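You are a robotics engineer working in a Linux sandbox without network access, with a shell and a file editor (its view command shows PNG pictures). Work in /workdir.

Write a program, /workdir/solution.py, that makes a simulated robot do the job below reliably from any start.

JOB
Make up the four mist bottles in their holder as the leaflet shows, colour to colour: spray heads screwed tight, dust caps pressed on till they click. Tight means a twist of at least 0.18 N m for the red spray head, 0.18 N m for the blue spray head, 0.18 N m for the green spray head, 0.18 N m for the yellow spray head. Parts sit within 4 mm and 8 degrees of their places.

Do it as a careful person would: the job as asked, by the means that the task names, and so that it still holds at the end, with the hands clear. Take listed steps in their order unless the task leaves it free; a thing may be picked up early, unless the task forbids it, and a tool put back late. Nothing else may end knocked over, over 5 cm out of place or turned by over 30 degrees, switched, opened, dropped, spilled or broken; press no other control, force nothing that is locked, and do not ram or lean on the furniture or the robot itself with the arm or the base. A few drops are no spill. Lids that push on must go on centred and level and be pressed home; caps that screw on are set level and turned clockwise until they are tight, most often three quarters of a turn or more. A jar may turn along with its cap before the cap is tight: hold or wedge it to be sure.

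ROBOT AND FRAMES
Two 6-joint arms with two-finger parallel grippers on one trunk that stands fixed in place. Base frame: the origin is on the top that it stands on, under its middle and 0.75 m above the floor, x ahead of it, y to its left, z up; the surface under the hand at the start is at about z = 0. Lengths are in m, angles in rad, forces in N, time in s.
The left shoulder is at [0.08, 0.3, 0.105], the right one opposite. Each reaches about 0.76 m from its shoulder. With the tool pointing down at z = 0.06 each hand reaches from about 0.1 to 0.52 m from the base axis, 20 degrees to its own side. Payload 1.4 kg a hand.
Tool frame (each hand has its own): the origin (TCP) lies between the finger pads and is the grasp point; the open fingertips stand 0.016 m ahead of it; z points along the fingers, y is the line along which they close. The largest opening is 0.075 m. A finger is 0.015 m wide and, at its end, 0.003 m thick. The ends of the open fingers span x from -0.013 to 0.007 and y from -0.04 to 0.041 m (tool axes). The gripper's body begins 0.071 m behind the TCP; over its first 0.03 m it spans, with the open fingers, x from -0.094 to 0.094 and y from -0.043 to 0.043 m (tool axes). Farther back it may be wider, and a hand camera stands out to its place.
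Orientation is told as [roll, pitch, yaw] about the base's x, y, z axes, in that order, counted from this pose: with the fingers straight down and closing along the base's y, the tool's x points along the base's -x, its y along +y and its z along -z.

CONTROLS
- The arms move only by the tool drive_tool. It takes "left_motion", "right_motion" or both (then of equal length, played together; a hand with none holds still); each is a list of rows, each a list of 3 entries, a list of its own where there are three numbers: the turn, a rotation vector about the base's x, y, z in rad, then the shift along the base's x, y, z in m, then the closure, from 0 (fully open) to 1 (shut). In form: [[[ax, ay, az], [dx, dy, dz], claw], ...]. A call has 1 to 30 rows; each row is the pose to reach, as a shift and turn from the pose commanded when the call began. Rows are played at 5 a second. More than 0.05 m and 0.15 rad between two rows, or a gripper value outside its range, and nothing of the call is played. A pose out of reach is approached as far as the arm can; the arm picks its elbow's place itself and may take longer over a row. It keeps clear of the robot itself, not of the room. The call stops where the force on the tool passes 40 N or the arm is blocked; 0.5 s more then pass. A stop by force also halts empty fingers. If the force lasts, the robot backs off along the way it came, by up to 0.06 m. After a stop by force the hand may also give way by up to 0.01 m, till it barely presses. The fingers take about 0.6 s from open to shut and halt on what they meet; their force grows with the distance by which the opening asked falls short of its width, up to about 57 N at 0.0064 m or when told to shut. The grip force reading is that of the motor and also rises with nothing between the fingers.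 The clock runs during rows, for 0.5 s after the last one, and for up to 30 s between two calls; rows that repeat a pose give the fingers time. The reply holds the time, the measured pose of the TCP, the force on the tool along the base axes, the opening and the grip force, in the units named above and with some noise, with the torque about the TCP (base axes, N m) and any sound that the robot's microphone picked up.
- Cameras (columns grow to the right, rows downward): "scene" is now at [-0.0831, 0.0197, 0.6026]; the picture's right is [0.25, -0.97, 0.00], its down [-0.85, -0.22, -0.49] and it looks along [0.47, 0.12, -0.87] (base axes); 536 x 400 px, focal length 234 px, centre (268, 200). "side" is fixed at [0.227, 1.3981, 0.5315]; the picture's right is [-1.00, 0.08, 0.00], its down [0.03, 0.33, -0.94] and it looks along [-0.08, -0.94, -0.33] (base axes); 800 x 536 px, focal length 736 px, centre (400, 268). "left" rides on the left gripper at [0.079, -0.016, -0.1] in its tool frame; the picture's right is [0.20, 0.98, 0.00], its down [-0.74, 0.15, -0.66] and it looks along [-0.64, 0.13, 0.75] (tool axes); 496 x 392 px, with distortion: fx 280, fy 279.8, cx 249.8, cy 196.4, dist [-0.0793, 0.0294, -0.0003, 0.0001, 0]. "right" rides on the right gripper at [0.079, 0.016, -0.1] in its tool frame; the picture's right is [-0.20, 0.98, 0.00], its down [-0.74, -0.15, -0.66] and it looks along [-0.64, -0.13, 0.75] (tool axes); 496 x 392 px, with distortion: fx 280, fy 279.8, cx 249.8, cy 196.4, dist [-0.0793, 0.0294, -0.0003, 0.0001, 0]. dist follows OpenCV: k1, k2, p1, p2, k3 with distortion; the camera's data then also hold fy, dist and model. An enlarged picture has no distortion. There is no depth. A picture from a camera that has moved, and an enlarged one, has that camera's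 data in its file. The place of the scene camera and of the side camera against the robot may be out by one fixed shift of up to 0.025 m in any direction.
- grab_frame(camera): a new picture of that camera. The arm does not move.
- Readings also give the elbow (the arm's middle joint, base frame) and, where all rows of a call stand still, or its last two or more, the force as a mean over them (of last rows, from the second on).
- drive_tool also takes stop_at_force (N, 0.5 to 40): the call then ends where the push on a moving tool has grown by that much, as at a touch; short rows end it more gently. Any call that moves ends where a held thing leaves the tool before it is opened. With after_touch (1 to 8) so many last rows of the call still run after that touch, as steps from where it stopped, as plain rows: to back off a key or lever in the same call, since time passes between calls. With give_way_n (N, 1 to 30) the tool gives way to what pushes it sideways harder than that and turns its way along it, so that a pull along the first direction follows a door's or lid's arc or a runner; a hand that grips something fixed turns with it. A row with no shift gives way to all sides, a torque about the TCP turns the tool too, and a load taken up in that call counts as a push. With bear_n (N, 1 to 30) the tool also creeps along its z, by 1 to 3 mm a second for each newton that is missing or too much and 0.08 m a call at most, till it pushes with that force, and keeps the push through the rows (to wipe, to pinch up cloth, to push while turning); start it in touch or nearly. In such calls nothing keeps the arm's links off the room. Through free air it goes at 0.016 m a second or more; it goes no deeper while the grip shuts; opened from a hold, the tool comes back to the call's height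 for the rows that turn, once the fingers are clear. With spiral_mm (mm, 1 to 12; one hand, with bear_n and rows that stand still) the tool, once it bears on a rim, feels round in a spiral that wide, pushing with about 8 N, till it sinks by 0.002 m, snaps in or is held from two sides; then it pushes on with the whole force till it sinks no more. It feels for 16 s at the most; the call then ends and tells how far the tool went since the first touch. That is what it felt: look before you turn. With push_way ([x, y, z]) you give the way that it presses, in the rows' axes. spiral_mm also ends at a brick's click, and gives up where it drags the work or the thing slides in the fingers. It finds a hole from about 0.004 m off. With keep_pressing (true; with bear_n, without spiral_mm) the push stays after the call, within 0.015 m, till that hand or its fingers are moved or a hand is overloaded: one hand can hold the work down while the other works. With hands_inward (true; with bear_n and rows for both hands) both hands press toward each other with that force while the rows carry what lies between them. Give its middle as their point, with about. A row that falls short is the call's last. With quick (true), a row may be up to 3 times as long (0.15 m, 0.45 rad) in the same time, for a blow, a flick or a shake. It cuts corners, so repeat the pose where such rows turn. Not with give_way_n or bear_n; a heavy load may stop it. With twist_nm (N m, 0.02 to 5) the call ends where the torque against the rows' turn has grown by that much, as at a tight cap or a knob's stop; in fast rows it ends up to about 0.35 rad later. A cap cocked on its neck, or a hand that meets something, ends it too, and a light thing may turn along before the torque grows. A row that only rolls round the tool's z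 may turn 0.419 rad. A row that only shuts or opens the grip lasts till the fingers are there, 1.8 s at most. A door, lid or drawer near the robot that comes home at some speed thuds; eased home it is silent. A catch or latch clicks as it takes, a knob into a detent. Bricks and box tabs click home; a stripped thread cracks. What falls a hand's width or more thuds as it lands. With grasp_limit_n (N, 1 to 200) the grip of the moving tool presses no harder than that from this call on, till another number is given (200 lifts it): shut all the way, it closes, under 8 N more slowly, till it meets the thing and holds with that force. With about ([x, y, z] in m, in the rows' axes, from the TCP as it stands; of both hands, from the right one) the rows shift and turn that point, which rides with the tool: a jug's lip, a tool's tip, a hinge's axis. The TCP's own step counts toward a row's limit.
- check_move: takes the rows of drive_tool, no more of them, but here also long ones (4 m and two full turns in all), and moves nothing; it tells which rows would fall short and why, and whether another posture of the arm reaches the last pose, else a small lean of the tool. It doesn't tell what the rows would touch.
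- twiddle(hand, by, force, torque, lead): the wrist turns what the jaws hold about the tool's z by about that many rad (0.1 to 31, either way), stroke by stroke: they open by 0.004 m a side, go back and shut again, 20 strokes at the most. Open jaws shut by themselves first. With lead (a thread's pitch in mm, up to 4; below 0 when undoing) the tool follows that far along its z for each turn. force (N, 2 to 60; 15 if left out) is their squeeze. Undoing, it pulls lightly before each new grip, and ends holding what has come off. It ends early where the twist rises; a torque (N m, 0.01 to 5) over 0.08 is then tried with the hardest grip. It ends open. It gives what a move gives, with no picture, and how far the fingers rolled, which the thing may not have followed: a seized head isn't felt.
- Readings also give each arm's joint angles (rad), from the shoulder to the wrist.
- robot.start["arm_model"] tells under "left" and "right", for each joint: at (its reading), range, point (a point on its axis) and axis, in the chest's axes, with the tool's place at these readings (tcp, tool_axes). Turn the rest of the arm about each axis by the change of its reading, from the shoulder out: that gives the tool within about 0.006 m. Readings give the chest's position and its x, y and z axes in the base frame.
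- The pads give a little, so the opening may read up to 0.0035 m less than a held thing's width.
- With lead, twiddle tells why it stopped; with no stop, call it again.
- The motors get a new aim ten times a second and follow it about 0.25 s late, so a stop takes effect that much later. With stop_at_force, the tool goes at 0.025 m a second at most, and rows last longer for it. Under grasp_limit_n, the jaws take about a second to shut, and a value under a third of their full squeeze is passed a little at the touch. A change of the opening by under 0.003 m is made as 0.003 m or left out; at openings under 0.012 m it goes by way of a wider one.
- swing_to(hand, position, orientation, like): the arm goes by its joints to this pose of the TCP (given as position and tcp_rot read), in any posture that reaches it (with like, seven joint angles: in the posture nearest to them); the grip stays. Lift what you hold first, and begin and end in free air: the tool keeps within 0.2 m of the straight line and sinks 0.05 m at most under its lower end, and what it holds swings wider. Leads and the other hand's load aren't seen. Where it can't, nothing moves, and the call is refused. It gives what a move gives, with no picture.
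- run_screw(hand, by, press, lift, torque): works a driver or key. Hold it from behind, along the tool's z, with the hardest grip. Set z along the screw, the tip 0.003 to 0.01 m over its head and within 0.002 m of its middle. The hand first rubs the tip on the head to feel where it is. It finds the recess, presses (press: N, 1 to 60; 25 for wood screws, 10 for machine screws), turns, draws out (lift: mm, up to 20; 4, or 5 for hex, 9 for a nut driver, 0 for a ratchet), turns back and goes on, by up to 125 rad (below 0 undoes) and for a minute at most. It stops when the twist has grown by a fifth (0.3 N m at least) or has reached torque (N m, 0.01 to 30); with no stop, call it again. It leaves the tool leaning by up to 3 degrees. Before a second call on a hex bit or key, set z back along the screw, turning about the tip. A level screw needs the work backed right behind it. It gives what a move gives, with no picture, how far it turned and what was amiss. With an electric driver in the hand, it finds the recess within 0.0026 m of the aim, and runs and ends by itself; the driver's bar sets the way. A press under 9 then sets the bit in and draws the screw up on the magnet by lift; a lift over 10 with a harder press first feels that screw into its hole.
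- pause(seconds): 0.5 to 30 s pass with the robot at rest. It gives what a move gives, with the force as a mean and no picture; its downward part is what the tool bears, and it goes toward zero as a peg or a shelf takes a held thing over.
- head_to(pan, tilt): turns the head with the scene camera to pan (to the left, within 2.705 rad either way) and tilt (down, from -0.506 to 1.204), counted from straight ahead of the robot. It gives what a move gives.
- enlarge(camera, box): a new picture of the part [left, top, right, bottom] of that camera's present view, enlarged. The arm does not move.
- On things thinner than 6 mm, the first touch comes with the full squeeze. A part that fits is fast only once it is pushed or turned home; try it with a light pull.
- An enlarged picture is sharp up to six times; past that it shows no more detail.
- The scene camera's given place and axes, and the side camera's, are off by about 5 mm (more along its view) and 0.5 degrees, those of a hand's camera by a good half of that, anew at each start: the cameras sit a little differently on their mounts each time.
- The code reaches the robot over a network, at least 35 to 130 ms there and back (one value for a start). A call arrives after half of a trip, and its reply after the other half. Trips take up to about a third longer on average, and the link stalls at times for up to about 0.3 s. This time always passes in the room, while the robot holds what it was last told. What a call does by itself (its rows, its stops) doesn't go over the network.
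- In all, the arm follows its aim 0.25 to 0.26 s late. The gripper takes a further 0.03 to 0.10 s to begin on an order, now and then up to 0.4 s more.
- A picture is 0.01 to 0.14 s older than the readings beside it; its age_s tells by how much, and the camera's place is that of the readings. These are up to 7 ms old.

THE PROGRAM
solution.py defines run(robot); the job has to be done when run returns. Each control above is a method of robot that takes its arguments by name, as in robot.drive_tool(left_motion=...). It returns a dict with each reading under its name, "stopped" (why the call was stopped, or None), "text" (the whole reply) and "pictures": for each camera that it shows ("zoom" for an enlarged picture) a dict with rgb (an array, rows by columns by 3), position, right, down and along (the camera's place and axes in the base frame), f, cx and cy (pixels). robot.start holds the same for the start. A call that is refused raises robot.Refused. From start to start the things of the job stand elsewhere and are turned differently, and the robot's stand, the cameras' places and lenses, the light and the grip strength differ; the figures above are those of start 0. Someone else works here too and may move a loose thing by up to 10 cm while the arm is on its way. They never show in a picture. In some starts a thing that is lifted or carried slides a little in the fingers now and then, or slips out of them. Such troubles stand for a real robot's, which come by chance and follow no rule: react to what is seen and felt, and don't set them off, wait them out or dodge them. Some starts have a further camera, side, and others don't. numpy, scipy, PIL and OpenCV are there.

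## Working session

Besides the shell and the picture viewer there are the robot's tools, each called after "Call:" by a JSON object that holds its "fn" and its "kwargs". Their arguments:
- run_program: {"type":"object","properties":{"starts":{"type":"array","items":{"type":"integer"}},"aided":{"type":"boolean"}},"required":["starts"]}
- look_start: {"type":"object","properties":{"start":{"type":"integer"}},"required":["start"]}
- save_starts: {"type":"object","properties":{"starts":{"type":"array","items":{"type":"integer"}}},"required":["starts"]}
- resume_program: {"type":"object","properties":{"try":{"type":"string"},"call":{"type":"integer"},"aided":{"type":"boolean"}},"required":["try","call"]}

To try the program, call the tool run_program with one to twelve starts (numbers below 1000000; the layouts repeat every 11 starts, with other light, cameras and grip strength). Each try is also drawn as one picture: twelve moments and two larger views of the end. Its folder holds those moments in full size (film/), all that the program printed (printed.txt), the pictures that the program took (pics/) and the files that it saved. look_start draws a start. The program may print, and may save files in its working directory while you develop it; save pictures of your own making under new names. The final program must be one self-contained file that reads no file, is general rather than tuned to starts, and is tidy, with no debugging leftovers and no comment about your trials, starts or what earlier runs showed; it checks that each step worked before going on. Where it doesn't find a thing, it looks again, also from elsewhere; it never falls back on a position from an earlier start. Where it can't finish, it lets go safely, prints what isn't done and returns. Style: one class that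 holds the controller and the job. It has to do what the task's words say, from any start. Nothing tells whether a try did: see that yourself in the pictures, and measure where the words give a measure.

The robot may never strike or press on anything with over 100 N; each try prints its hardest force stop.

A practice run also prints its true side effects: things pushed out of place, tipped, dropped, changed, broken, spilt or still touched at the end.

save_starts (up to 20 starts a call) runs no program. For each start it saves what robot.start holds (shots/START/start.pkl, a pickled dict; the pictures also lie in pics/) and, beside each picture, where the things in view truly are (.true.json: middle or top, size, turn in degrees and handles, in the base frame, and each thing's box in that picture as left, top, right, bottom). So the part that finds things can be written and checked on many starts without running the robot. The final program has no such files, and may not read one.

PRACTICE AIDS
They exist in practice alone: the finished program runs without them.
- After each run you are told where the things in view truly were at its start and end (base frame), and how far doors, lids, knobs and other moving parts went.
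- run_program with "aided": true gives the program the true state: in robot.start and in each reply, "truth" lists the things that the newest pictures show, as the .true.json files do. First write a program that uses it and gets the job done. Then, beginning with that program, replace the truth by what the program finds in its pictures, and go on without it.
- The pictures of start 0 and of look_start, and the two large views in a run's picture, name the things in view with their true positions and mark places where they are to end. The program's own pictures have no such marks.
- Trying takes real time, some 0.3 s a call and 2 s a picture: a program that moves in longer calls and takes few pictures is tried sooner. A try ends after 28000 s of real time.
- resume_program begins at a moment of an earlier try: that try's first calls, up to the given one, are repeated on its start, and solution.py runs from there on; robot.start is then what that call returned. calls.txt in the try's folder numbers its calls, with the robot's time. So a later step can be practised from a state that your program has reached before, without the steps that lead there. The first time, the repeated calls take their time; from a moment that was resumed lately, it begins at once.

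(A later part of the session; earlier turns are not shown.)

View /tmp/g.png

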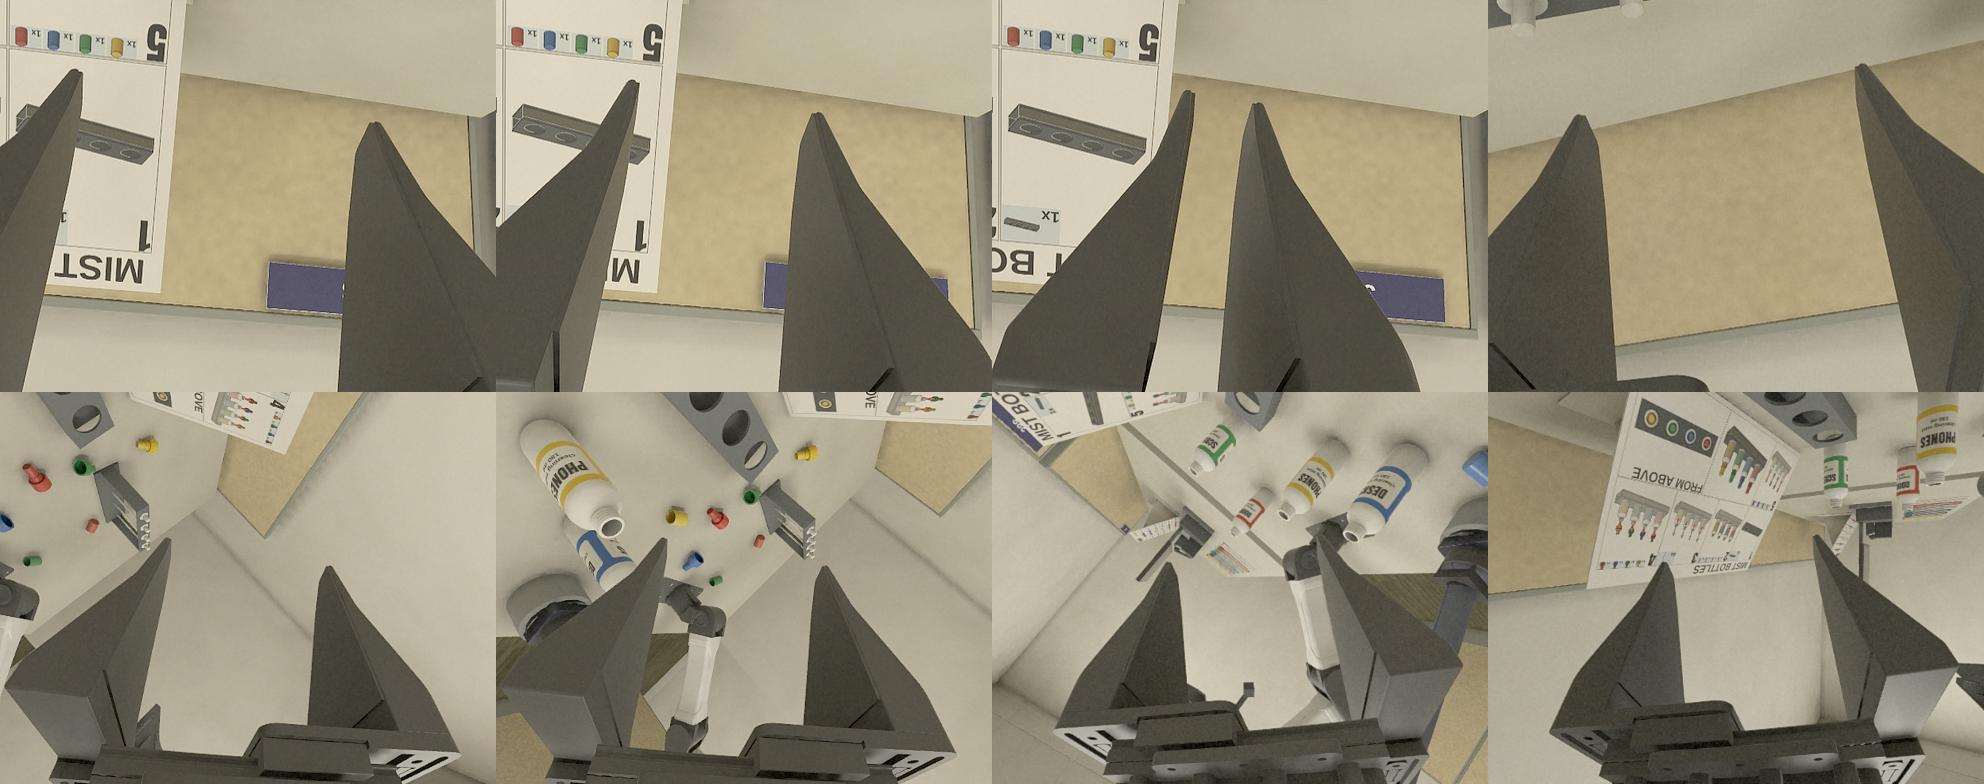

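```bash
cd /workdir; ls; ls dev runs; cat dev/kin.py; cat dev/mv.py
```

```text
dev
kin0.py
mont.py
pics
runs
shots
show_layouts.py
solution.py
start0
dev:
D.pkl
X4.pkl
blobfit.py
boxfit.py
cal4.py
e1.py
e10.py
e11.py
e12.py
e13.py
e2.py
e3.py
e4.py
e5.py
e6.py
e7.py
e8.py
e9.py
grid.py
kin.py
lay.py
modelfit.py
mv.py
refit.py

runs:
002_start8
003_start9
004_start4
005_start4
006_start4
007_start4
008_start4
009_start4
010_start4
011_start4
012_start4
013_start4
014_start4
015_start4
016_start4
017_start4
018_start4
019_start4
020_start4
022_start32
022_start35
022_start39
import math, time, pickle
import numpy as np, cv2
from scipy.spatial.transform import Rotation as Ro
SIDE={'left':1.0,'right':-1.0}
DOWN=np.diag([-1.0,1.0,-1.0])
def rx(a): c,s=math.cos(a),math.sin(a); return np.array([[1,0,0],[0,c,-s],[0,s,c]])
def ry(a): c,s=math.cos(a),math.sin(a); return np.array([[c,0,s],[0,1,0],[-s,0,c]])
def rz(a): c,s=math.cos(a),math.sin(a); return np.array([[c,-s,0],[s,c,0],[0,0,1]])
def rotvec(R): return Ro.from_matrix(R).as_rotvec()
def rotmat(v): return Ro.from_rotvec(v).as_matrix()
def rpy2R(r): return rz(r[2])@ry(r[1])@rx(r[0])@DOWN
def R2rpy(R): return Ro.from_matrix(R@DOWN.T).as_euler('xyz')
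def canon(hand,q):
    s=-SIDE[hand]
    return np.array([s*q[0],q[1],q[3],q[4],s*(q[5]-np.pi/2),s*q[6]])
LO=np.array([-2.58,-1.5359,0.035,-1.5359,-1.5359,-2.0595]);HI=np.array([2.58,2.0595,3.054,1.5359,1.5359,2.0595])
def chain(hand,a):
    b=np.array([0.06,0.3*SIDE[hand],0.105]);R1=rz(a[0])
    s=b+R1@[0.02,0,0];R2=R1@ry(a[1]);e=s+R2@[0,0,0.264];R3=R2@ry(a[2]);w4=e+R3@[-0.06,0,0.245]
    R4=R3@ry(a[3]);w5=w4+R4@[0,0,0.074];R5=R4@rx(a[4]);R6=R5@rz(a[5]);t=w5+R6@[0.044,0,0.1663]
    return [b,s,e,w4,w5,w5,t],[R1,R2,R3,R4,R5,R6]
def fk(hand,a):
    P,R=chain(hand,a);return P[-1],R[-1]
L3=math.hypot(0.06,0.245);O3=math.atan2(0.06,0.245)
def ik(hand,p,R):
    w=p-R@[0.044,0,0.1663]-[0.06,0.3*SIDE[hand],0.105]
    a1=math.atan2(w[1],w[0]);M=rz(-a1)@R
    a5=math.asin(max(-1,min(1,-M[1,2])));phi=math.atan2(M[0,2],M[2,2]);a6=math.atan2(M[1,0],M[1,1])
    if phi<-0.5*np.pi: phi+=2*np.pi
    r=math.hypot(w[0],w[1])-0.02-0.074*math.sin(phi);z=w[2]-0.074*math.cos(phi)
    c=(r*r+z*z-0.264**2-L3**2)/(2*0.264*L3)
    if abs(c)>1: return None
    g=math.acos(c);a2=math.atan2(r,z)-math.atan2(L3*math.sin(g),0.264+L3*c)
    a3=g+O3
    return np.array([a1,a2,a3,phi-a2-a3,a5,a6])
def margin(a): return -9 if a is None else float(min((a-LO).min(),(HI-a).min()))
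def tool(az,tilt,roll=0.0):
    """tool leaning outward by tilt toward azimuth az"""
    return rz(az)@ry(-tilt)@DOWN@rz(roll)
AX=[np.array(v,float) for v in([0,0,1],[0,1,0],[0,1,0],[0,1,0],[1,0,0],[0,0,1])]
def grav(h,a):
    P,R=chain(h,a);ms=[(1.5,(P[1]+P[2])/2,1),(1.0,(P[2]+P[3])/2,2),(0.45,(P[3]+P[4])/2,3),(0.35,P[4],4),(0.7,P[4]+R[5]@[0.005,0,0.07],5)]
    return np.array([sum((R[j]@AX[j])@np.cross(c-P[j],[0,0,-9.81*m]) for m,c,k in ms if k>=j) for j in range(6)])
STD=('_position','_tcp_rot','_force','_mean force','_wrist_torque','_finger_gap','_finger_force','_joint angles','_elbow')
def extra(r):
    return [l for l in r['text'].split('\n') if not (l.split(':')[0].endswith(STD) or l.startswith(('time_s','chest','head pan','left joints allow','right joints allow','stops so far')))]
class Mv:
    def __init__(s,robot):
        s.r=robot;s.st=dict(robot.start);s.grip={h:float(np.clip(1-s.st[h+'_finger_gap']/0.075,0,1)) for h in SIDE};s.out=[];s.f=open('log.txt','w')
        s.cmd={h:s.rpose(h) for h in SIDE}
    def say(s,*a): print(*a,file=s.f);s.f.flush()
    def upd(s,r):
        s.st.update({k:v for k,v in r.items() if k!='pictures'});s.last=r;return r
    def rpose(s,h): return np.array(s.st[h+'_position']),rpy2R(s.st[h+'_tcp_rot'])
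    def dq(s,h,a): return np.array(CAL[h]['off'])+np.array(CAL[h]['comp'])*grav(h,a)
    def rq(s,h): return canon(h,s.st[h+'_joint angles'])
    def q(s,h): a=s.rq(h);return a+s.dq(h,a)
    def pose(s,h): return fk(h,s.q(h))
    def toread(s,h,p,R):
        a=ik(h,np.array(p,float),R);b=a-s.dq(h,a-s.dq(h,a))
        if margin(b)<-0.0:s.say('LIMIT',h,np.round(b,2))
        return fk(h,b)
    def rows(s,h,poses):
        p0,R0=s.cmd[h];return [[rotvec(R@R0.T).tolist(),(p-p0).tolist(),s.grip[h]] for p,R in poses]
    def play(s,h,poses,hold=0,**kw):
        poses=[s.toread(h,*x) for x in poses];poses=poses+[poses[-1]]*hold
        for k in range(0,len(poses),30):
            ch=poses[k:k+30]
            r=s.upd(s.r.drive_tool(**{h+'_motion':s.rows(h,ch)},**kw));s.cmd[h]=ch[-1]
            ex=extra(r)
            if ex:s.say('   note',ex)
            if np.linalg.norm(s.rpose(h)[0]-ch[-1][0])>0.035:s.say('   OFF',np.round((s.rpose(h)[0]-ch[-1][0])*1e3))
            if r['stopped'] or 'bear_n' in kw:
                s.say('STOP',r['stopped']);s.cmd[h]=s.rpose(h);break
        return r
    def line(s,h,p,R=None,step=0.025,rstep=0.1,hold=0,**kw):
        p0,R0=s.pose(h);R=R0 if R is None else R;p=np.array(p,float)
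        v=rotvec(R@R0.T);n=max(1,int(math.ceil(max(np.linalg.norm(p-p0)/step,np.linalg.norm(v)/rstep))))
        return s.play(h,[(p0+(p-p0)*k/n,rotmat(v*k/n)@R0) for k in range(1,n+1)],hold,**kw)
    def joint(s,h,a,hold=0):
        a0=s.q(h);n=1
        while True:
            ps=[fk(h,a0+(a-a0)*k/n) for k in range(n+1)]
            if all(np.linalg.norm(ps[k][0]-ps[k+1][0])<0.04 and np.linalg.norm(rotvec(ps[k][1]@ps[k+1][1].T))<0.12 for k in range(n)):break
            n+=1
        return s.play(h,ps[1:],hold)
    def goto(s,h,p,R):
        a=ik(h,np.array(p,float),R)
        assert margin(a)>-0.05,(p,a)
        return s.joint(h,a)
    def claw(s,h,gap,force=None,n=1):
        s.grip[h]=float(np.clip(1-gap/0.075,0,1));kw={} if force is None else {'grasp_limit_n':force}
        return s.upd(s.r.drive_tool(**{h+'_motion':[[[0,0,0],[0,0,0],s.grip[h]]]*n},**kw))
    def show(s,h,tag=''):
        p,R=s.pose(h);ex=extra(s.last)
        s.say(f'[{s.r._n}]',tag,'t',s.st['time_s'],'p',np.round(p*1e3,1),'rpy',np.round(np.degrees(R2rpy(R)),1),'F',s.st[h+'_force'],'T',s.st[h+'_wrist_torque'],'gap',s.st[h+'_finger_gap'],s.st[h+'_finger_force'],ex)
    def pic(s,cam,tag=''):
        r=s.r.grab_frame(camera=cam);s.out.append((cam,tag,dict(s.st,pictures=None),r['pictures'][cam],r.get('truth')));s.save();return r
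    def save(s): pickle.dump(s.out,open('views.pkl','wb'))
    def zoom(s,cam,X,size,tag=''):
        C,M,f,cx,cy,(H,W)=CAMS[cam];C=np.array(C);M=np.array(M)
        if cam in SIDE: p,R=s.pose(cam);C=p+R@C;M=R@M
        c=(np.array(X)-C)@M;u=c[:2]/c[2]*f+[cx,cy];w=max(size/c[2]*f/2,34)
        box=np.clip([u[0]-w*W/H,u[1]-w,u[0]+w*W/H,u[1]+w],0,[W,H,W,H])
        try:r=s.r.enlarge(camera=cam,box=[int(b) for b in box])
        except s.r.Refused as e: s.say('refused',e);return
        s.out.append((cam,tag,dict(s.st,pictures=None),r['pictures']['zoom'],r.get('truth')));s.save();return r
    def truth(s,name,r=None):
        return [t for t in (r or s.r.grab_frame(camera='scene'))['truth'] if t['name']==name]
def frame(z,y):
    z=np.array(z,float);z/=np.linalg.norm(z);y=np.array(y,float);y-=z*(y@z);y/=np.linalg.norm(y);return np.array([np.cross(y,z),y,z]).T
np.set_printoptions(precision=4,suppress=True,linewidth=170)
```

```bash
cd /workdir; cat solution.py; cat dev/lay.py; cat shots/0/pics/000_scene.true.json | head -80
```

```text
import math, time, pickle
import numpy as np, cv2
from scipy.spatial.transform import Rotation as Ro
SIDE={'left':1.0,'right':-1.0}
DOWN=np.diag([-1.0,1.0,-1.0])
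def rx(a): c,s=math.cos(a),math.sin(a); return np.array([[1,0,0],[0,c,-s],[0,s,c]])
def ry(a): c,s=math.cos(a),math.sin(a); return np.array([[c,0,s],[0,1,0],[-s,0,c]])
def rz(a): c,s=math.cos(a),math.sin(a); return np.array([[c,-s,0],[s,c,0],[0,0,1]])
def rotvec(R): return Ro.from_matrix(R).as_rotvec()
def rotmat(v): return Ro.from_rotvec(v).as_matrix()
def rpy2R(r): return rz(r[2])@ry(r[1])@rx(r[0])@DOWN
def R2rpy(R): return Ro.from_matrix(R@DOWN.T).as_euler('xyz')
def canon(hand,q):
    s=-SIDE[hand]
    return np.array([s*q[0],q[1],q[3],q[4],s*(q[5]-np.pi/2),s*q[6]])
LO=np.array([-2.58,-1.5359,0.035,-1.5359,-1.5359,-2.0595]);HI=np.array([2.58,2.0595,3.054,1.5359,1.5359,2.0595])
def chain(hand,a):
    b=np.array([0.06,0.3*SIDE[hand],0.105]);R1=rz(a[0])
    s=b+R1@[0.02,0,0];R2=R1@ry(a[1]);e=s+R2@[0,0,0.264];R3=R2@ry(a[2]);w4=e+R3@[-0.06,0,0.245]
    R4=R3@ry(a[3]);w5=w4+R4@[0,0,0.074];R5=R4@rx(a[4]);R6=R5@rz(a[5]);t=w5+R6@[0.044,0,0.1663]
    return [b,s,e,w4,w5,w5,t],[R1,R2,R3,R4,R5,R6]
def fk(hand,a):
    P,R=chain(hand,a);return P[-1],R[-1]
L3=math.hypot(0.06,0.245);O3=math.atan2(0.06,0.245)
def ik(hand,p,R):
    w=p-R@[0.044,0,0.1663]-[0.06,0.3*SIDE[hand],0.105]
    a1=math.atan2(w[1],w[0]);M=rz(-a1)@R
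    a5=math.asin(max(-1,min(1,-M[1,2])));phi=math.atan2(M[0,2],M[2,2]);a6=math.atan2(M[1,0],M[1,1])
    if phi<-0.5*np.pi: phi+=2*np.pi
    r=math.hypot(w[0],w[1])-0.02-0.074*math.sin(phi);z=w[2]-0.074*math.cos(phi)
    c=(r*r+z*z-0.264**2-L3**2)/(2*0.264*L3)
    if abs(c)>1: return None
    g=math.acos(c);a2=math.atan2(r,z)-math.atan2(L3*math.sin(g),0.264+L3*c)
    a3=g+O3
    return np.array([a1,a2,a3,phi-a2-a3,a5,a6])
def margin(a): return -9 if a is None else float(min((a-LO).min(),(HI-a).min()))
def tool(az,tilt,roll=0.0):
    """tool leaning outward by tilt toward azimuth az"""
    return rz(az)@ry(-tilt)@DOWN@rz(roll)
CAL={'left': {'off': [-0.0135, -0.03316, -0.00931, -0.03305, 0.00929, -0.04711], 'comp': [-0.0, 0.00273, 0.00496, -0.0087, 0.02368, 0.00841], 'cam': [-0.00199, -0.00044, -0.00522, 0.00403, 0.00511, -0.00092]}, 'right': {'off': [-0.00529, 0.01909, -0.05822, 0.04714, 0.02603, 0.00522], 'comp': [0.0, -0.00073, 0.00732, 0.00567, 0.00247, 0.0028], 'cam': [-0.00115, 0.00133, 0.01206, 0.00753, -0.01033, -0.00052]}}
CAMS={'scene': ([-0.0813, 0.0079, 0.6023], [[0.0998, -0.8713, 0.4805], [-0.995, -0.0874, 0.0482], [0.0, -0.4829, -0.8757]], 271.8, 268.0, 200.0, (400, 536)), 'right': ([0.0782, 0.0167, -0.0997], [[-0.203, -0.7392, -0.6423], [0.9791, -0.1533, -0.1332], [0.0, -0.6559, 0.7549]], 280.0, 249.8, 196.4, (392, 496)), 'left': ([0.0784, -0.0171, -0.1], [[0.2031, -0.7392, -0.6421], [0.9791, 0.1528, 0.1338], [-0.001, -0.656, 0.7549]], 280.0, 249.8, 196.4, (392, 496)), 'side': ([-0.7464, 0.8337, 0.5086], [[-0.6743, -0.1994, 0.711], [-0.7384, 0.1821, -0.6493], [0.0, -0.9628, -0.2701]], 736.3, 400.0, 268.0, (536, 800))}
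AX=[np.array(v,float) for v in([0,0,1],[0,1,0],[0,1,0],[0,1,0],[1,0,0],[0,0,1])]
def grav(h,a):
    P,R=chain(h,a);ms=[(1.5,(P[1]+P[2])/2,1),(1.0,(P[2]+P[3])/2,2),(0.45,(P[3]+P[4])/2,3),(0.35,P[4],4),(0.7,P[4]+R[5]@[0.005,0,0.07],5)]
    return np.array([sum((R[j]@AX[j])@np.cross(c-P[j],[0,0,-9.81*m]) for m,c,k in ms if k>=j) for j in range(6)])
STD=('_position','_tcp_rot','_force','_mean force','_wrist_torque','_finger_gap','_finger_force','_joint angles','_elbow')
def extra(r):
    return [l for l in r['text'].split('\n') if not (l.split(':')[0].endswith(STD) or l.startswith(('time_s','chest','head pan','left joints allow','right joints allow','stops so far')))]
class Mv:
    def __init__(s,robot):
        s.r=robot;s.st=dict(robot.start);s.grip={h:float(np.clip(1-s.st[h+'_finger_gap']/0.075,0,1)) for h in SIDE};s.out=[];s.f=open('log.txt','w')
        s.cmd={h:s.rpose(h) for h in SIDE}
    def say(s,*a): print(*a,file=s.f);s.f.flush()
    def upd(s,r):
        s.st.update({k:v for k,v in r.items() if k!='pictures'});s.last=r;return r
    def rpose(s,h): return np.array(s.st[h+'_position']),rpy2R(s.st[h+'_tcp_rot'])
    def dq(s,h,a): return np.array(CAL[h]['off'])+np.array(CAL[h]['comp'])*grav(h,a)
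    def rq(s,h): return canon(h,s.st[h+'_joint angles'])
    def q(s,h): a=s.rq(h);return a+s.dq(h,a)
    def pose(s,h): return fk(h,s.q(h))
    def toread(s,h,p,R):
        a=ik(h,np.array(p,float),R);b=a-s.dq(h,a-s.dq(h,a))
        if margin(b)<-0.0:s.say('LIMIT',h,np.round(b,2))
        return fk(h,b)
    def rows(s,h,poses):
        p0,R0=s.cmd[h];return [[rotvec(R@R0.T).tolist(),(p-p0).tolist(),s.grip[h]] for p,R in poses]
    def play(s,h,poses,hold=0,**kw):
        poses=[s.toread(h,*x) for x in poses];poses=poses+[poses[-1]]*hold
        for k in range(0,len(poses),30):
            ch=poses[k:k+30]
            r=s.upd(s.r.drive_tool(**{h+'_motion':s.rows(h,ch)},**kw));s.cmd[h]=ch[-1]
            ex=extra(r)
            if ex:s.say('   note',ex)
            if np.linalg.norm(s.rpose(h)[0]-ch[-1][0])>0.035:s.say('   OFF',np.round((s.rpose(h)[0]-ch[-1][0])*1e3))
            if r['stopped'] or 'bear_n' in kw:
                s.say('STOP',r['stopped']);s.cmd[h]=s.rpose(h);break
        return r
    def line(s,h,p,R=None,step=0.025,rstep=0.1,hold=0,**kw):
        p0,R0=s.pose(h);R=R0 if R is None else R;p=np.array(p,float)
        v=rotvec(R@R0.T);n=max(1,int(math.ceil(max(np.linalg.norm(p-p0)/step,np.linalg.norm(v)/rstep))))
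        return s.play(h,[(p0+(p-p0)*k/n,rotmat(v*k/n)@R0) for k in range(1,n+1)],hold,**kw)
    def joint(s,h,a,hold=0):
        a0=s.q(h);n=1
        while True:
            ps=[fk(h,a0+(a-a0)*k/n) for k in range(n+1)]
            if all(np.linalg.norm(ps[k][0]-ps[k+1][0])<0.04 and np.linalg.norm(rotvec(ps[k][1]@ps[k+1][1].T))<0.12 for k in range(n)):break
            n+=1
        return s.play(h,ps[1:],hold)
    def goto(s,h,p,R):
        a=ik(h,np.array(p,float),R)
        assert margin(a)>-0.05,(p,a)
        return s.joint(h,a)
    def claw(s,h,gap,force=None,n=1):
        s.grip[h]=float(np.clip(1-gap/0.075,0,1));kw={} if force is None else {'grasp_limit_n':force}
        return s.upd(s.r.drive_tool(**{h+'_motion':[[[0,0,0],[0,0,0],s.grip[h]]]*n},**kw))
    def show(s,h,tag=''):
        p,R=s.pose(h);ex=extra(s.last)
        s.say(f'[{s.r._n}]',tag,'t',s.st['time_s'],'p',np.round(p*1e3,1),'rpy',np.round(np.degrees(R2rpy(R)),1),'F',s.st[h+'_force'],'T',s.st[h+'_wrist_torque'],'gap',s.st[h+'_finger_gap'],s.st[h+'_finger_force'],ex)
    def pic(s,cam,tag=''):
        r=s.r.grab_frame(camera=cam);s.out.append((cam,tag,dict(s.st,pictures=None),r['pictures'][cam],r.get('truth')));s.save();return r
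    def save(s): pickle.dump(s.out,open('views.pkl','wb'))
    def zoom(s,cam,X,size,tag=''):
        C,M,f,cx,cy,(H,W)=CAMS[cam];C=np.array(C);M=np.array(M)
        if cam in SIDE: p,R=s.pose(cam);C=p+R@C;M=R@M
        c=(np.array(X)-C)@M;u=c[:2]/c[2]*f+[cx,cy];w=max(size/c[2]*f/2,34)
        box=np.clip([u[0]-w*W/H,u[1]-w,u[0]+w*W/H,u[1]+w],0,[W,H,W,H])
        try:r=s.r.enlarge(camera=cam,box=[int(b) for b in box])
        except s.r.Refused as e: s.say('refused',e);return
        s.out.append((cam,tag,dict(s.st,pictures=None),r['pictures']['zoom'],r.get('truth')));s.save();return r
    def truth(s,name,r=None):
        return [t for t in (r or s.r.grab_frame(camera='scene'))['truth'] if t['name']==name]
def frame(z,y):
    z=np.array(z,float);z/=np.linalg.norm(z);y=np.array(y,float);y-=z*(y@z);y/=np.linalg.norm(y);return np.array([np.cross(y,z),y,z]).T
np.set_printoptions(precision=4,suppress=True,linewidth=170)
Z=np.array([0,0,1.0]);G=np.array([0,0,0.008])
def az(h,p): return math.atan2(p[1]-0.3*SIDE[h],p[0]-0.06)
def home(m,g): m.goto(g,[0.3,0.36*SIDE[g],0.3],tool(0.3*SIDE[g],0.8))
def tr(m,*names):
    T=m.r.grab_frame(camera='scene')['truth']
    for t in T:
        if any(n in t['name'] for n in names): m.say('    ',t['name'],t['centre'],t['yaw'],t['tilt'],{k:v for k,v in t.items() if k not in('name','centre','size','yaw','tilt','foot_top_z')})
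    return T
HOLE=np.array([0.274,0.053,0])+rz(np.radians(-89))@[-0.117,0,0]
def bottle(m):
    h='left';b=np.array([0.236,0.256,0.088]);R=tool(az(h,b),0.25);p=b-R@G
    m.goto(h,p-R[:,2]*0.08,R);m.line(h,p,R,hold=1);m.pic(h,'bottle open');m.claw(h,0,20);m.show(h,'grip');m.pic(h,'bottle grip')
    m.line(h,p+Z*0.06,R);tr(m,'red mist');R=tool(az(h,HOLE),0.25);p=HOLE+Z*0.088-R@G
    m.line(h,p+Z*0.055,R,hold=1);m.show(h,'over');m.say(p*1e3);tr(m,'red mist');m.pic(h,'bottle over')
    m.line(h,p-Z*0.005,R,stop_at_force=5);m.show(h,'down');tr(m,'red mist','holder');m.claw(h,0.06);m.line(h,p-R[:,2]*0.08,R);tr(m,'red mist','holder');home(m,h)
def tube(m):
    h='right';b=np.array([0.359,-0.231,0.140]);R=tool(az(h,b),0.95);p=b-R@G
    m.claw(h,0.03);m.goto(h,p-R[:,2]*0.06,R);m.line(h,p,R,hold=1);m.pic(h,'tube open');m.claw(h,0,15);m.show(h,'grip');m.pic(h,'tube grip');m.zoom('scene',b,0.05,'tube grip')
    m.line(h,p+Z*0.14,R,step=0.012);m.show(h,'lift');tr(m,'tube');m.pic(h,'tube lift');m.zoom('scene',b+Z*0.08,0.16,'tube lift')
    R=tool(az(h,HOLE),0.95);p=HOLE+Z*0.152-R@G
    m.goto(h,p+Z*0.135,R);m.line(h,p+Z*0.125,R,hold=1);tr(m,'tube');m.pic(h,'tube over');m.zoom('scene',HOLE+Z*0.18,0.16,'tube over');m.zoom('side',HOLE+Z*0.2,0.16,'tube over')
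    m.line(h,p+Z*0.02,R,step=0.012);m.pic(h,'tube in');m.line(h,p-Z*0.005,R,stop_at_force=4);m.show(h,'down');tr(m,'tube');m.claw(h,0.03);m.line(h,p-R[:,2]*0.06,R);tr(m,'tube','red mist');m.pic(h,'tube done')
    m.zoom(h,HOLE+Z*0.135,0.05,'neck');m.line(h,p-R[:,2]*0.06+Z*0.08,R)
def run(robot):
    m=Mv(robot)
    for g in SIDE: m.line(g,m.pose(g)[0]+[-0.02,0,0.06],tool(0,0.35));home(m,g)
    bottle(m);tube(m);home(m,'right');m.show('right','end')
CAL={h:{'off':[0]*6,'comp':[0]*6} for h in SIDE}
PARK=np.array([0,-0.9,1.25,1.3,0,0])
def both(m,A):
    a0={h:m.q(h) for h in A};n=1
    while True:
        ps={h:[fk(h,a0[h]+(A[h]-a0[h])*k/n) for k in range(n+1)] for h in A}
        if all(np.linalg.norm(p[k][0]-p[k+1][0])<0.04 and np.linalg.norm(rotvec(p[k][1]@p[k+1][1].T))<0.125 for p in ps.values() for k in range(n)):break
        n+=1
    for k in range(1,n+1,30):
        r=m.upd(m.r.drive_tool(**{h+'_motion':m.rows(h,ps[h][k:k+30]) for h in A}))
        for h in A:m.cmd[h]=ps[h][k:k+30][-1]
    if extra(r):m.say(extra(r))
def shot(m,cam,tag,box=None):
    r=m.r.enlarge(camera=cam,box=box) if box else m.r.grab_frame(camera=cam)
    m.out.append((cam,tag,dict(m.st,pictures=None,truth=None,cmd=dict(m.cmd)),r['pictures']['zoom' if box else cam],r.get('truth')));return r
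def run(robot):
    t0=time.time();m=Mv(robot);rng=np.random.default_rng(1)
    A={}
    for h in SIDE:
        p,R=m.pose(h);a=az(h,p);A[h]=ik(h,p+Z*0.09-rz(a)@[0.03,0,0],tool(a,0.45))
    both(m,A);both(m,{h:PARK for h in SIDE});m.say('parked',m.st['time_s'],time.time()-t0)
    T={}
    for pan in (0.75,0,-0.75):
        m.upd(robot.head_to(pan=pan,tilt=0.95));r=shot(m,'scene','wide')
        for t in r['truth']:T[t['name'],tuple(t['centre'])]=t
        for x in (0,160,320):
            for y in (60,190):shot(m,'scene','tile',[x,y,x+216,y+161])
    m.say('survey',m.st['time_s'],time.time()-t0)
    X=np.array([t['centre'] for t in T.values() if 'tube' not in t['name']])
    for h in SIDE:
        b=np.array([0.06,0.3*SIDE[h],0]);cands=[]
        while len(cands)<22:
            a=rng.uniform([-1.3,-1.0,0.9,-0.3,-0.9,-1.9],[1.3,0.9,2.7,1.5,0.9,1.9]);P,R=chain(h,a);p=P[-1];R=R[-1];C=p+R@[0.08,0,-0.1]
            pts=np.array([p,C,p+R@[-0.094,0,-0.06],P[3],P[4]])
            if pts[:,2].min()<0.22 or p[2]>0.4 or np.hypot(*(pts-b)[:,:2].T).max()>0.36 or np.hypot(*(pts[:3]-b)[:,:2].T).min()<0.13 or np.hypot(*pts[:,:2].T).min()<0.17:continue
            if h=='right' and a[0]<-0.6 and X[:,1].min()>-0.5:continue
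            d=(X-C)/np.linalg.norm(X-C,axis=1)[:,None]@R;v=(d@[-0.64,0,0.77]>0.78)&(d[:,2]>0.75)
            if v.sum()>=4:cands.append(a)
        cur=np.array([0,-0.3,1.7,1.2,0,0]);both(m,{h:cur})
        while cands:
            i=int(np.argmin([np.abs(c-cur).max() for c in cands]));cur=cands.pop(i);both(m,{h:cur});shot(m,h,'cal')
        both(m,{h:np.array([0,-0.3,1.7,1.2,0,0])})
        for g in (0.075,0.045,0.015):
            m.claw(h,g);shot(m,h,'fingers');shot(m,h,'fingers',[130,110,390,315])
        m.claw(h,0.075);both(m,{h:PARK});m.say(h,m.st['time_s'],time.time()-t0)
    m.save();print(t0,time.time())
import pickle, json, glob, numpy as np
def layout(s):
    seen={}
    for f in glob.glob(f'/workdir/shots/{s}/pics/*.true.json'):
        for t in json.load(open(f))['things']:
            seen[(t['name'],tuple(t['centre']))]=t
    return [seen[k] for k in sorted(seen)]
if __name__=='__main__':
    import cv2
    ims=[]
    COL={'red':(0,0,220),'blue':(220,80,0),'green':(0,160,0),'yellow':(0,190,220)}
    for s in range(11):
        k=330;im=np.full((280,580,3),255,np.uint8)
        P=lambda x,y:(int((0.93-y)*k),int((0.72-x)*k))
        for y in(.3,-.3):
            cv2.circle(im,P(.06,y),int(.05*k),(0,0,0),1);cv2.circle(im,P(.06,y),int(.345*k),(200,200,200),1);cv2.circle(im,P(.06,y),int(.6*k),(220,220,220),1)
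        cv2.circle(im,P(0,0),int(.03*k),(0,0,0),-1)
        L=layout(s)
        for t in L:
            c=np.array(t['centre']);n=t['name'];col=COL.get(n.split()[0],(90,90,90));a=np.radians(t['yaw'])
            if 'holder' in n:
                u=np.array([np.cos(a),np.sin(a)]);v=np.array([-u[1],u[0]])
                cv2.polylines(im,[np.array([P(*(c[:2]+i*.156*u+j*.036*v)) for i,j in((1,1),(1,-1),(-1,-1),(-1,1))])],True,col,1)
                for i,cc in enumerate(['red','blue','green','yellow']):cv2.circle(im,P(*(c[:2]+(-.117+.078*i)*u)),int(.026*k),COL[cc],1)
            elif 'bottle' in n and t['tilt']<45: cv2.circle(im,P(*c[:2]),int(.023*k),col,-1)
            elif 'tube' in n: cv2.circle(im,P(*c[:2]),3,col,-1)
            else:
                u=np.array([np.cos(a-np.pi/2),np.sin(a-np.pi/2)]);l=.0675 if 'bottle' in n else .015
                cv2.line(im,P(*(c[:2]-u*l)),P(*(c[:2]+u*l)),col,14 if 'bottle' in n else 7 if 'head' in n else 4);cv2.line(im,P(*c[:2]),P(*(c[:2]+u*(l+.025))),(0,0,0),1)
        cv2.putText(im,f'{s} n={len(L)}',(5,20),0,.6,(0,0,0));cv2.rectangle(im,(0,0),(579,279),(0,0,0));ims.append(im)
    ims.append(ims[0]*0+255)
    cv2.imwrite('/tmp/g.png',np.vstack([np.hstack(ims[i*3:i*3+3]) for i in range(4)]))
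{"time_s": 0.0, "things": [{"name": "bottle holder", "centre": [0.321, 0.141, 0.02], "size": [0.312, 0.072, 0.039], "yaw": -90.0, "tilt": 0, "foot_top_z": [0.0, 0.039], "box": [205, 147, 314, 194]}, {"name": "red mist bottle", "centre": [0.12, 0.133, 0.068], "size": [0.047, 0.046, 0.135], "yaw": -8.0, "tilt": 0, "foot_top_z": [0.0, 0.135], "box": [228, 207, 251, 242]}, {"name": "dip tube", "centre": [0.404, -0.169, 0.077], "size": [0.021, 0.021, 0.132], "yaw": -65.0, "tilt": 0, "foot_top_z": [0.011, 0.143], "box": [365, 138, 386, 171]}, {"name": "blue mist bottle", "centre": [0.16, 0.603, 0.068], "size": [0.047, 0.046, 0.135], "yaw": 49.0, "tilt": 0, "foot_top_z": [0.0, 0.135], "box": [57, 153, 104, 192]}, {"name": "dip tube", "centre": [0.425, -0.212, 0.077], "size": [0.021, 0.021, 0.132], "yaw": -65.0, "tilt": 0, "foot_top_z": [0.011, 0.143], "box": [380, 136, 404, 169]}, {"name": "green mist bottle", "centre": [0.121, 0.4, 0.068], "size": [0.047, 0.046, 0.135], "yaw": -137.0, "tilt": 0, "foot_top_z": [0.0, 0.135], "box": [121, 182, 140, 210]}, {"name": "dip tube", "centre": [0.445, -0.256, 0.077], "size": [0.021, 0.021, 0.132], "yaw": -65.0, "tilt": 0, "foot_top_z": [0.011, 0.143], "box": [394, 134, 417, 166]}, {"name": "yellow mist bottle", "centre": [0.209, 0.262, 0.068], "size": [0.047, 0.046, 0.135], "yaw": 36.0, "tilt": 0, "foot_top_z": [0.0, 0.135], "box": [191, 164, 217, 202]}, {"name": "dip tube", "centre": [0.465, -0.299, 0.077], "size": [0.021, 0.021, 0.132], "yaw": -65.0, "tilt": 0, "foot_top_z": [0.011, 0.143], "box": [409, 133, 437, 164]}, {"name": "red spray head", "centre": [0.423, -0.023, 0.013], "size": [0.03, 0.03, 0.044], "yaw": 131.0, "tilt": 106, "foot_top_z": [-0.007, 0.033], "box": [313, 151, 327, 164]}, {"name": "red dust cap", "centre": [0.244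, -0.393, 0.012], "size": [0.024, 0.023, 0.03], "yaw": 89.0, "tilt": 90, "foot_top_z": [0.0, 0.023], "box": [444, 229, 457, 244]}, {"name": "blue spray head", "centre": [0.143, -0.389, 0.013], "size": [0.03, 0.03, 0.044], "yaw": -119.0, "tilt": 106, "foot_top_z": [-0.007, 0.033]}, {"name": "blue dust cap", "centre": [0.319, -0.331, 0.012], "size": [0.024, 0.023, 0.03], "yaw": -140.0, "tilt": 90, "foot_top_z": [0.0, 0.023], "box": [416, 200, 432, 212]}, {"name": "green spray head", "centre": [0.194, 0.025, 0.013], "size": [0.03, 0.03, 0.044], "yaw": -9.0, "tilt": 106, "foot_top_z": [-0.007, 0.033], "box": [279, 209, 297, 223]}, {"name": "green dust cap", "centre": [0.26, -0.063, 0.012], "size": [0.024, 0.023, 0.03], "yaw": 169.0, "tilt": 90, "foot_top_z": [0.0, 0.023], "box": [318, 198, 331, 209]}, {"name": "yellow spray head", "centre": [0.161, -0.124, 0.013], "size": [0.03, 0.03, 0.044], "yaw": 70.0, "tilt": 106, "foot_top_z": [-0.007, 0.033], "box": [335, 234, 349, 252]}]}
```

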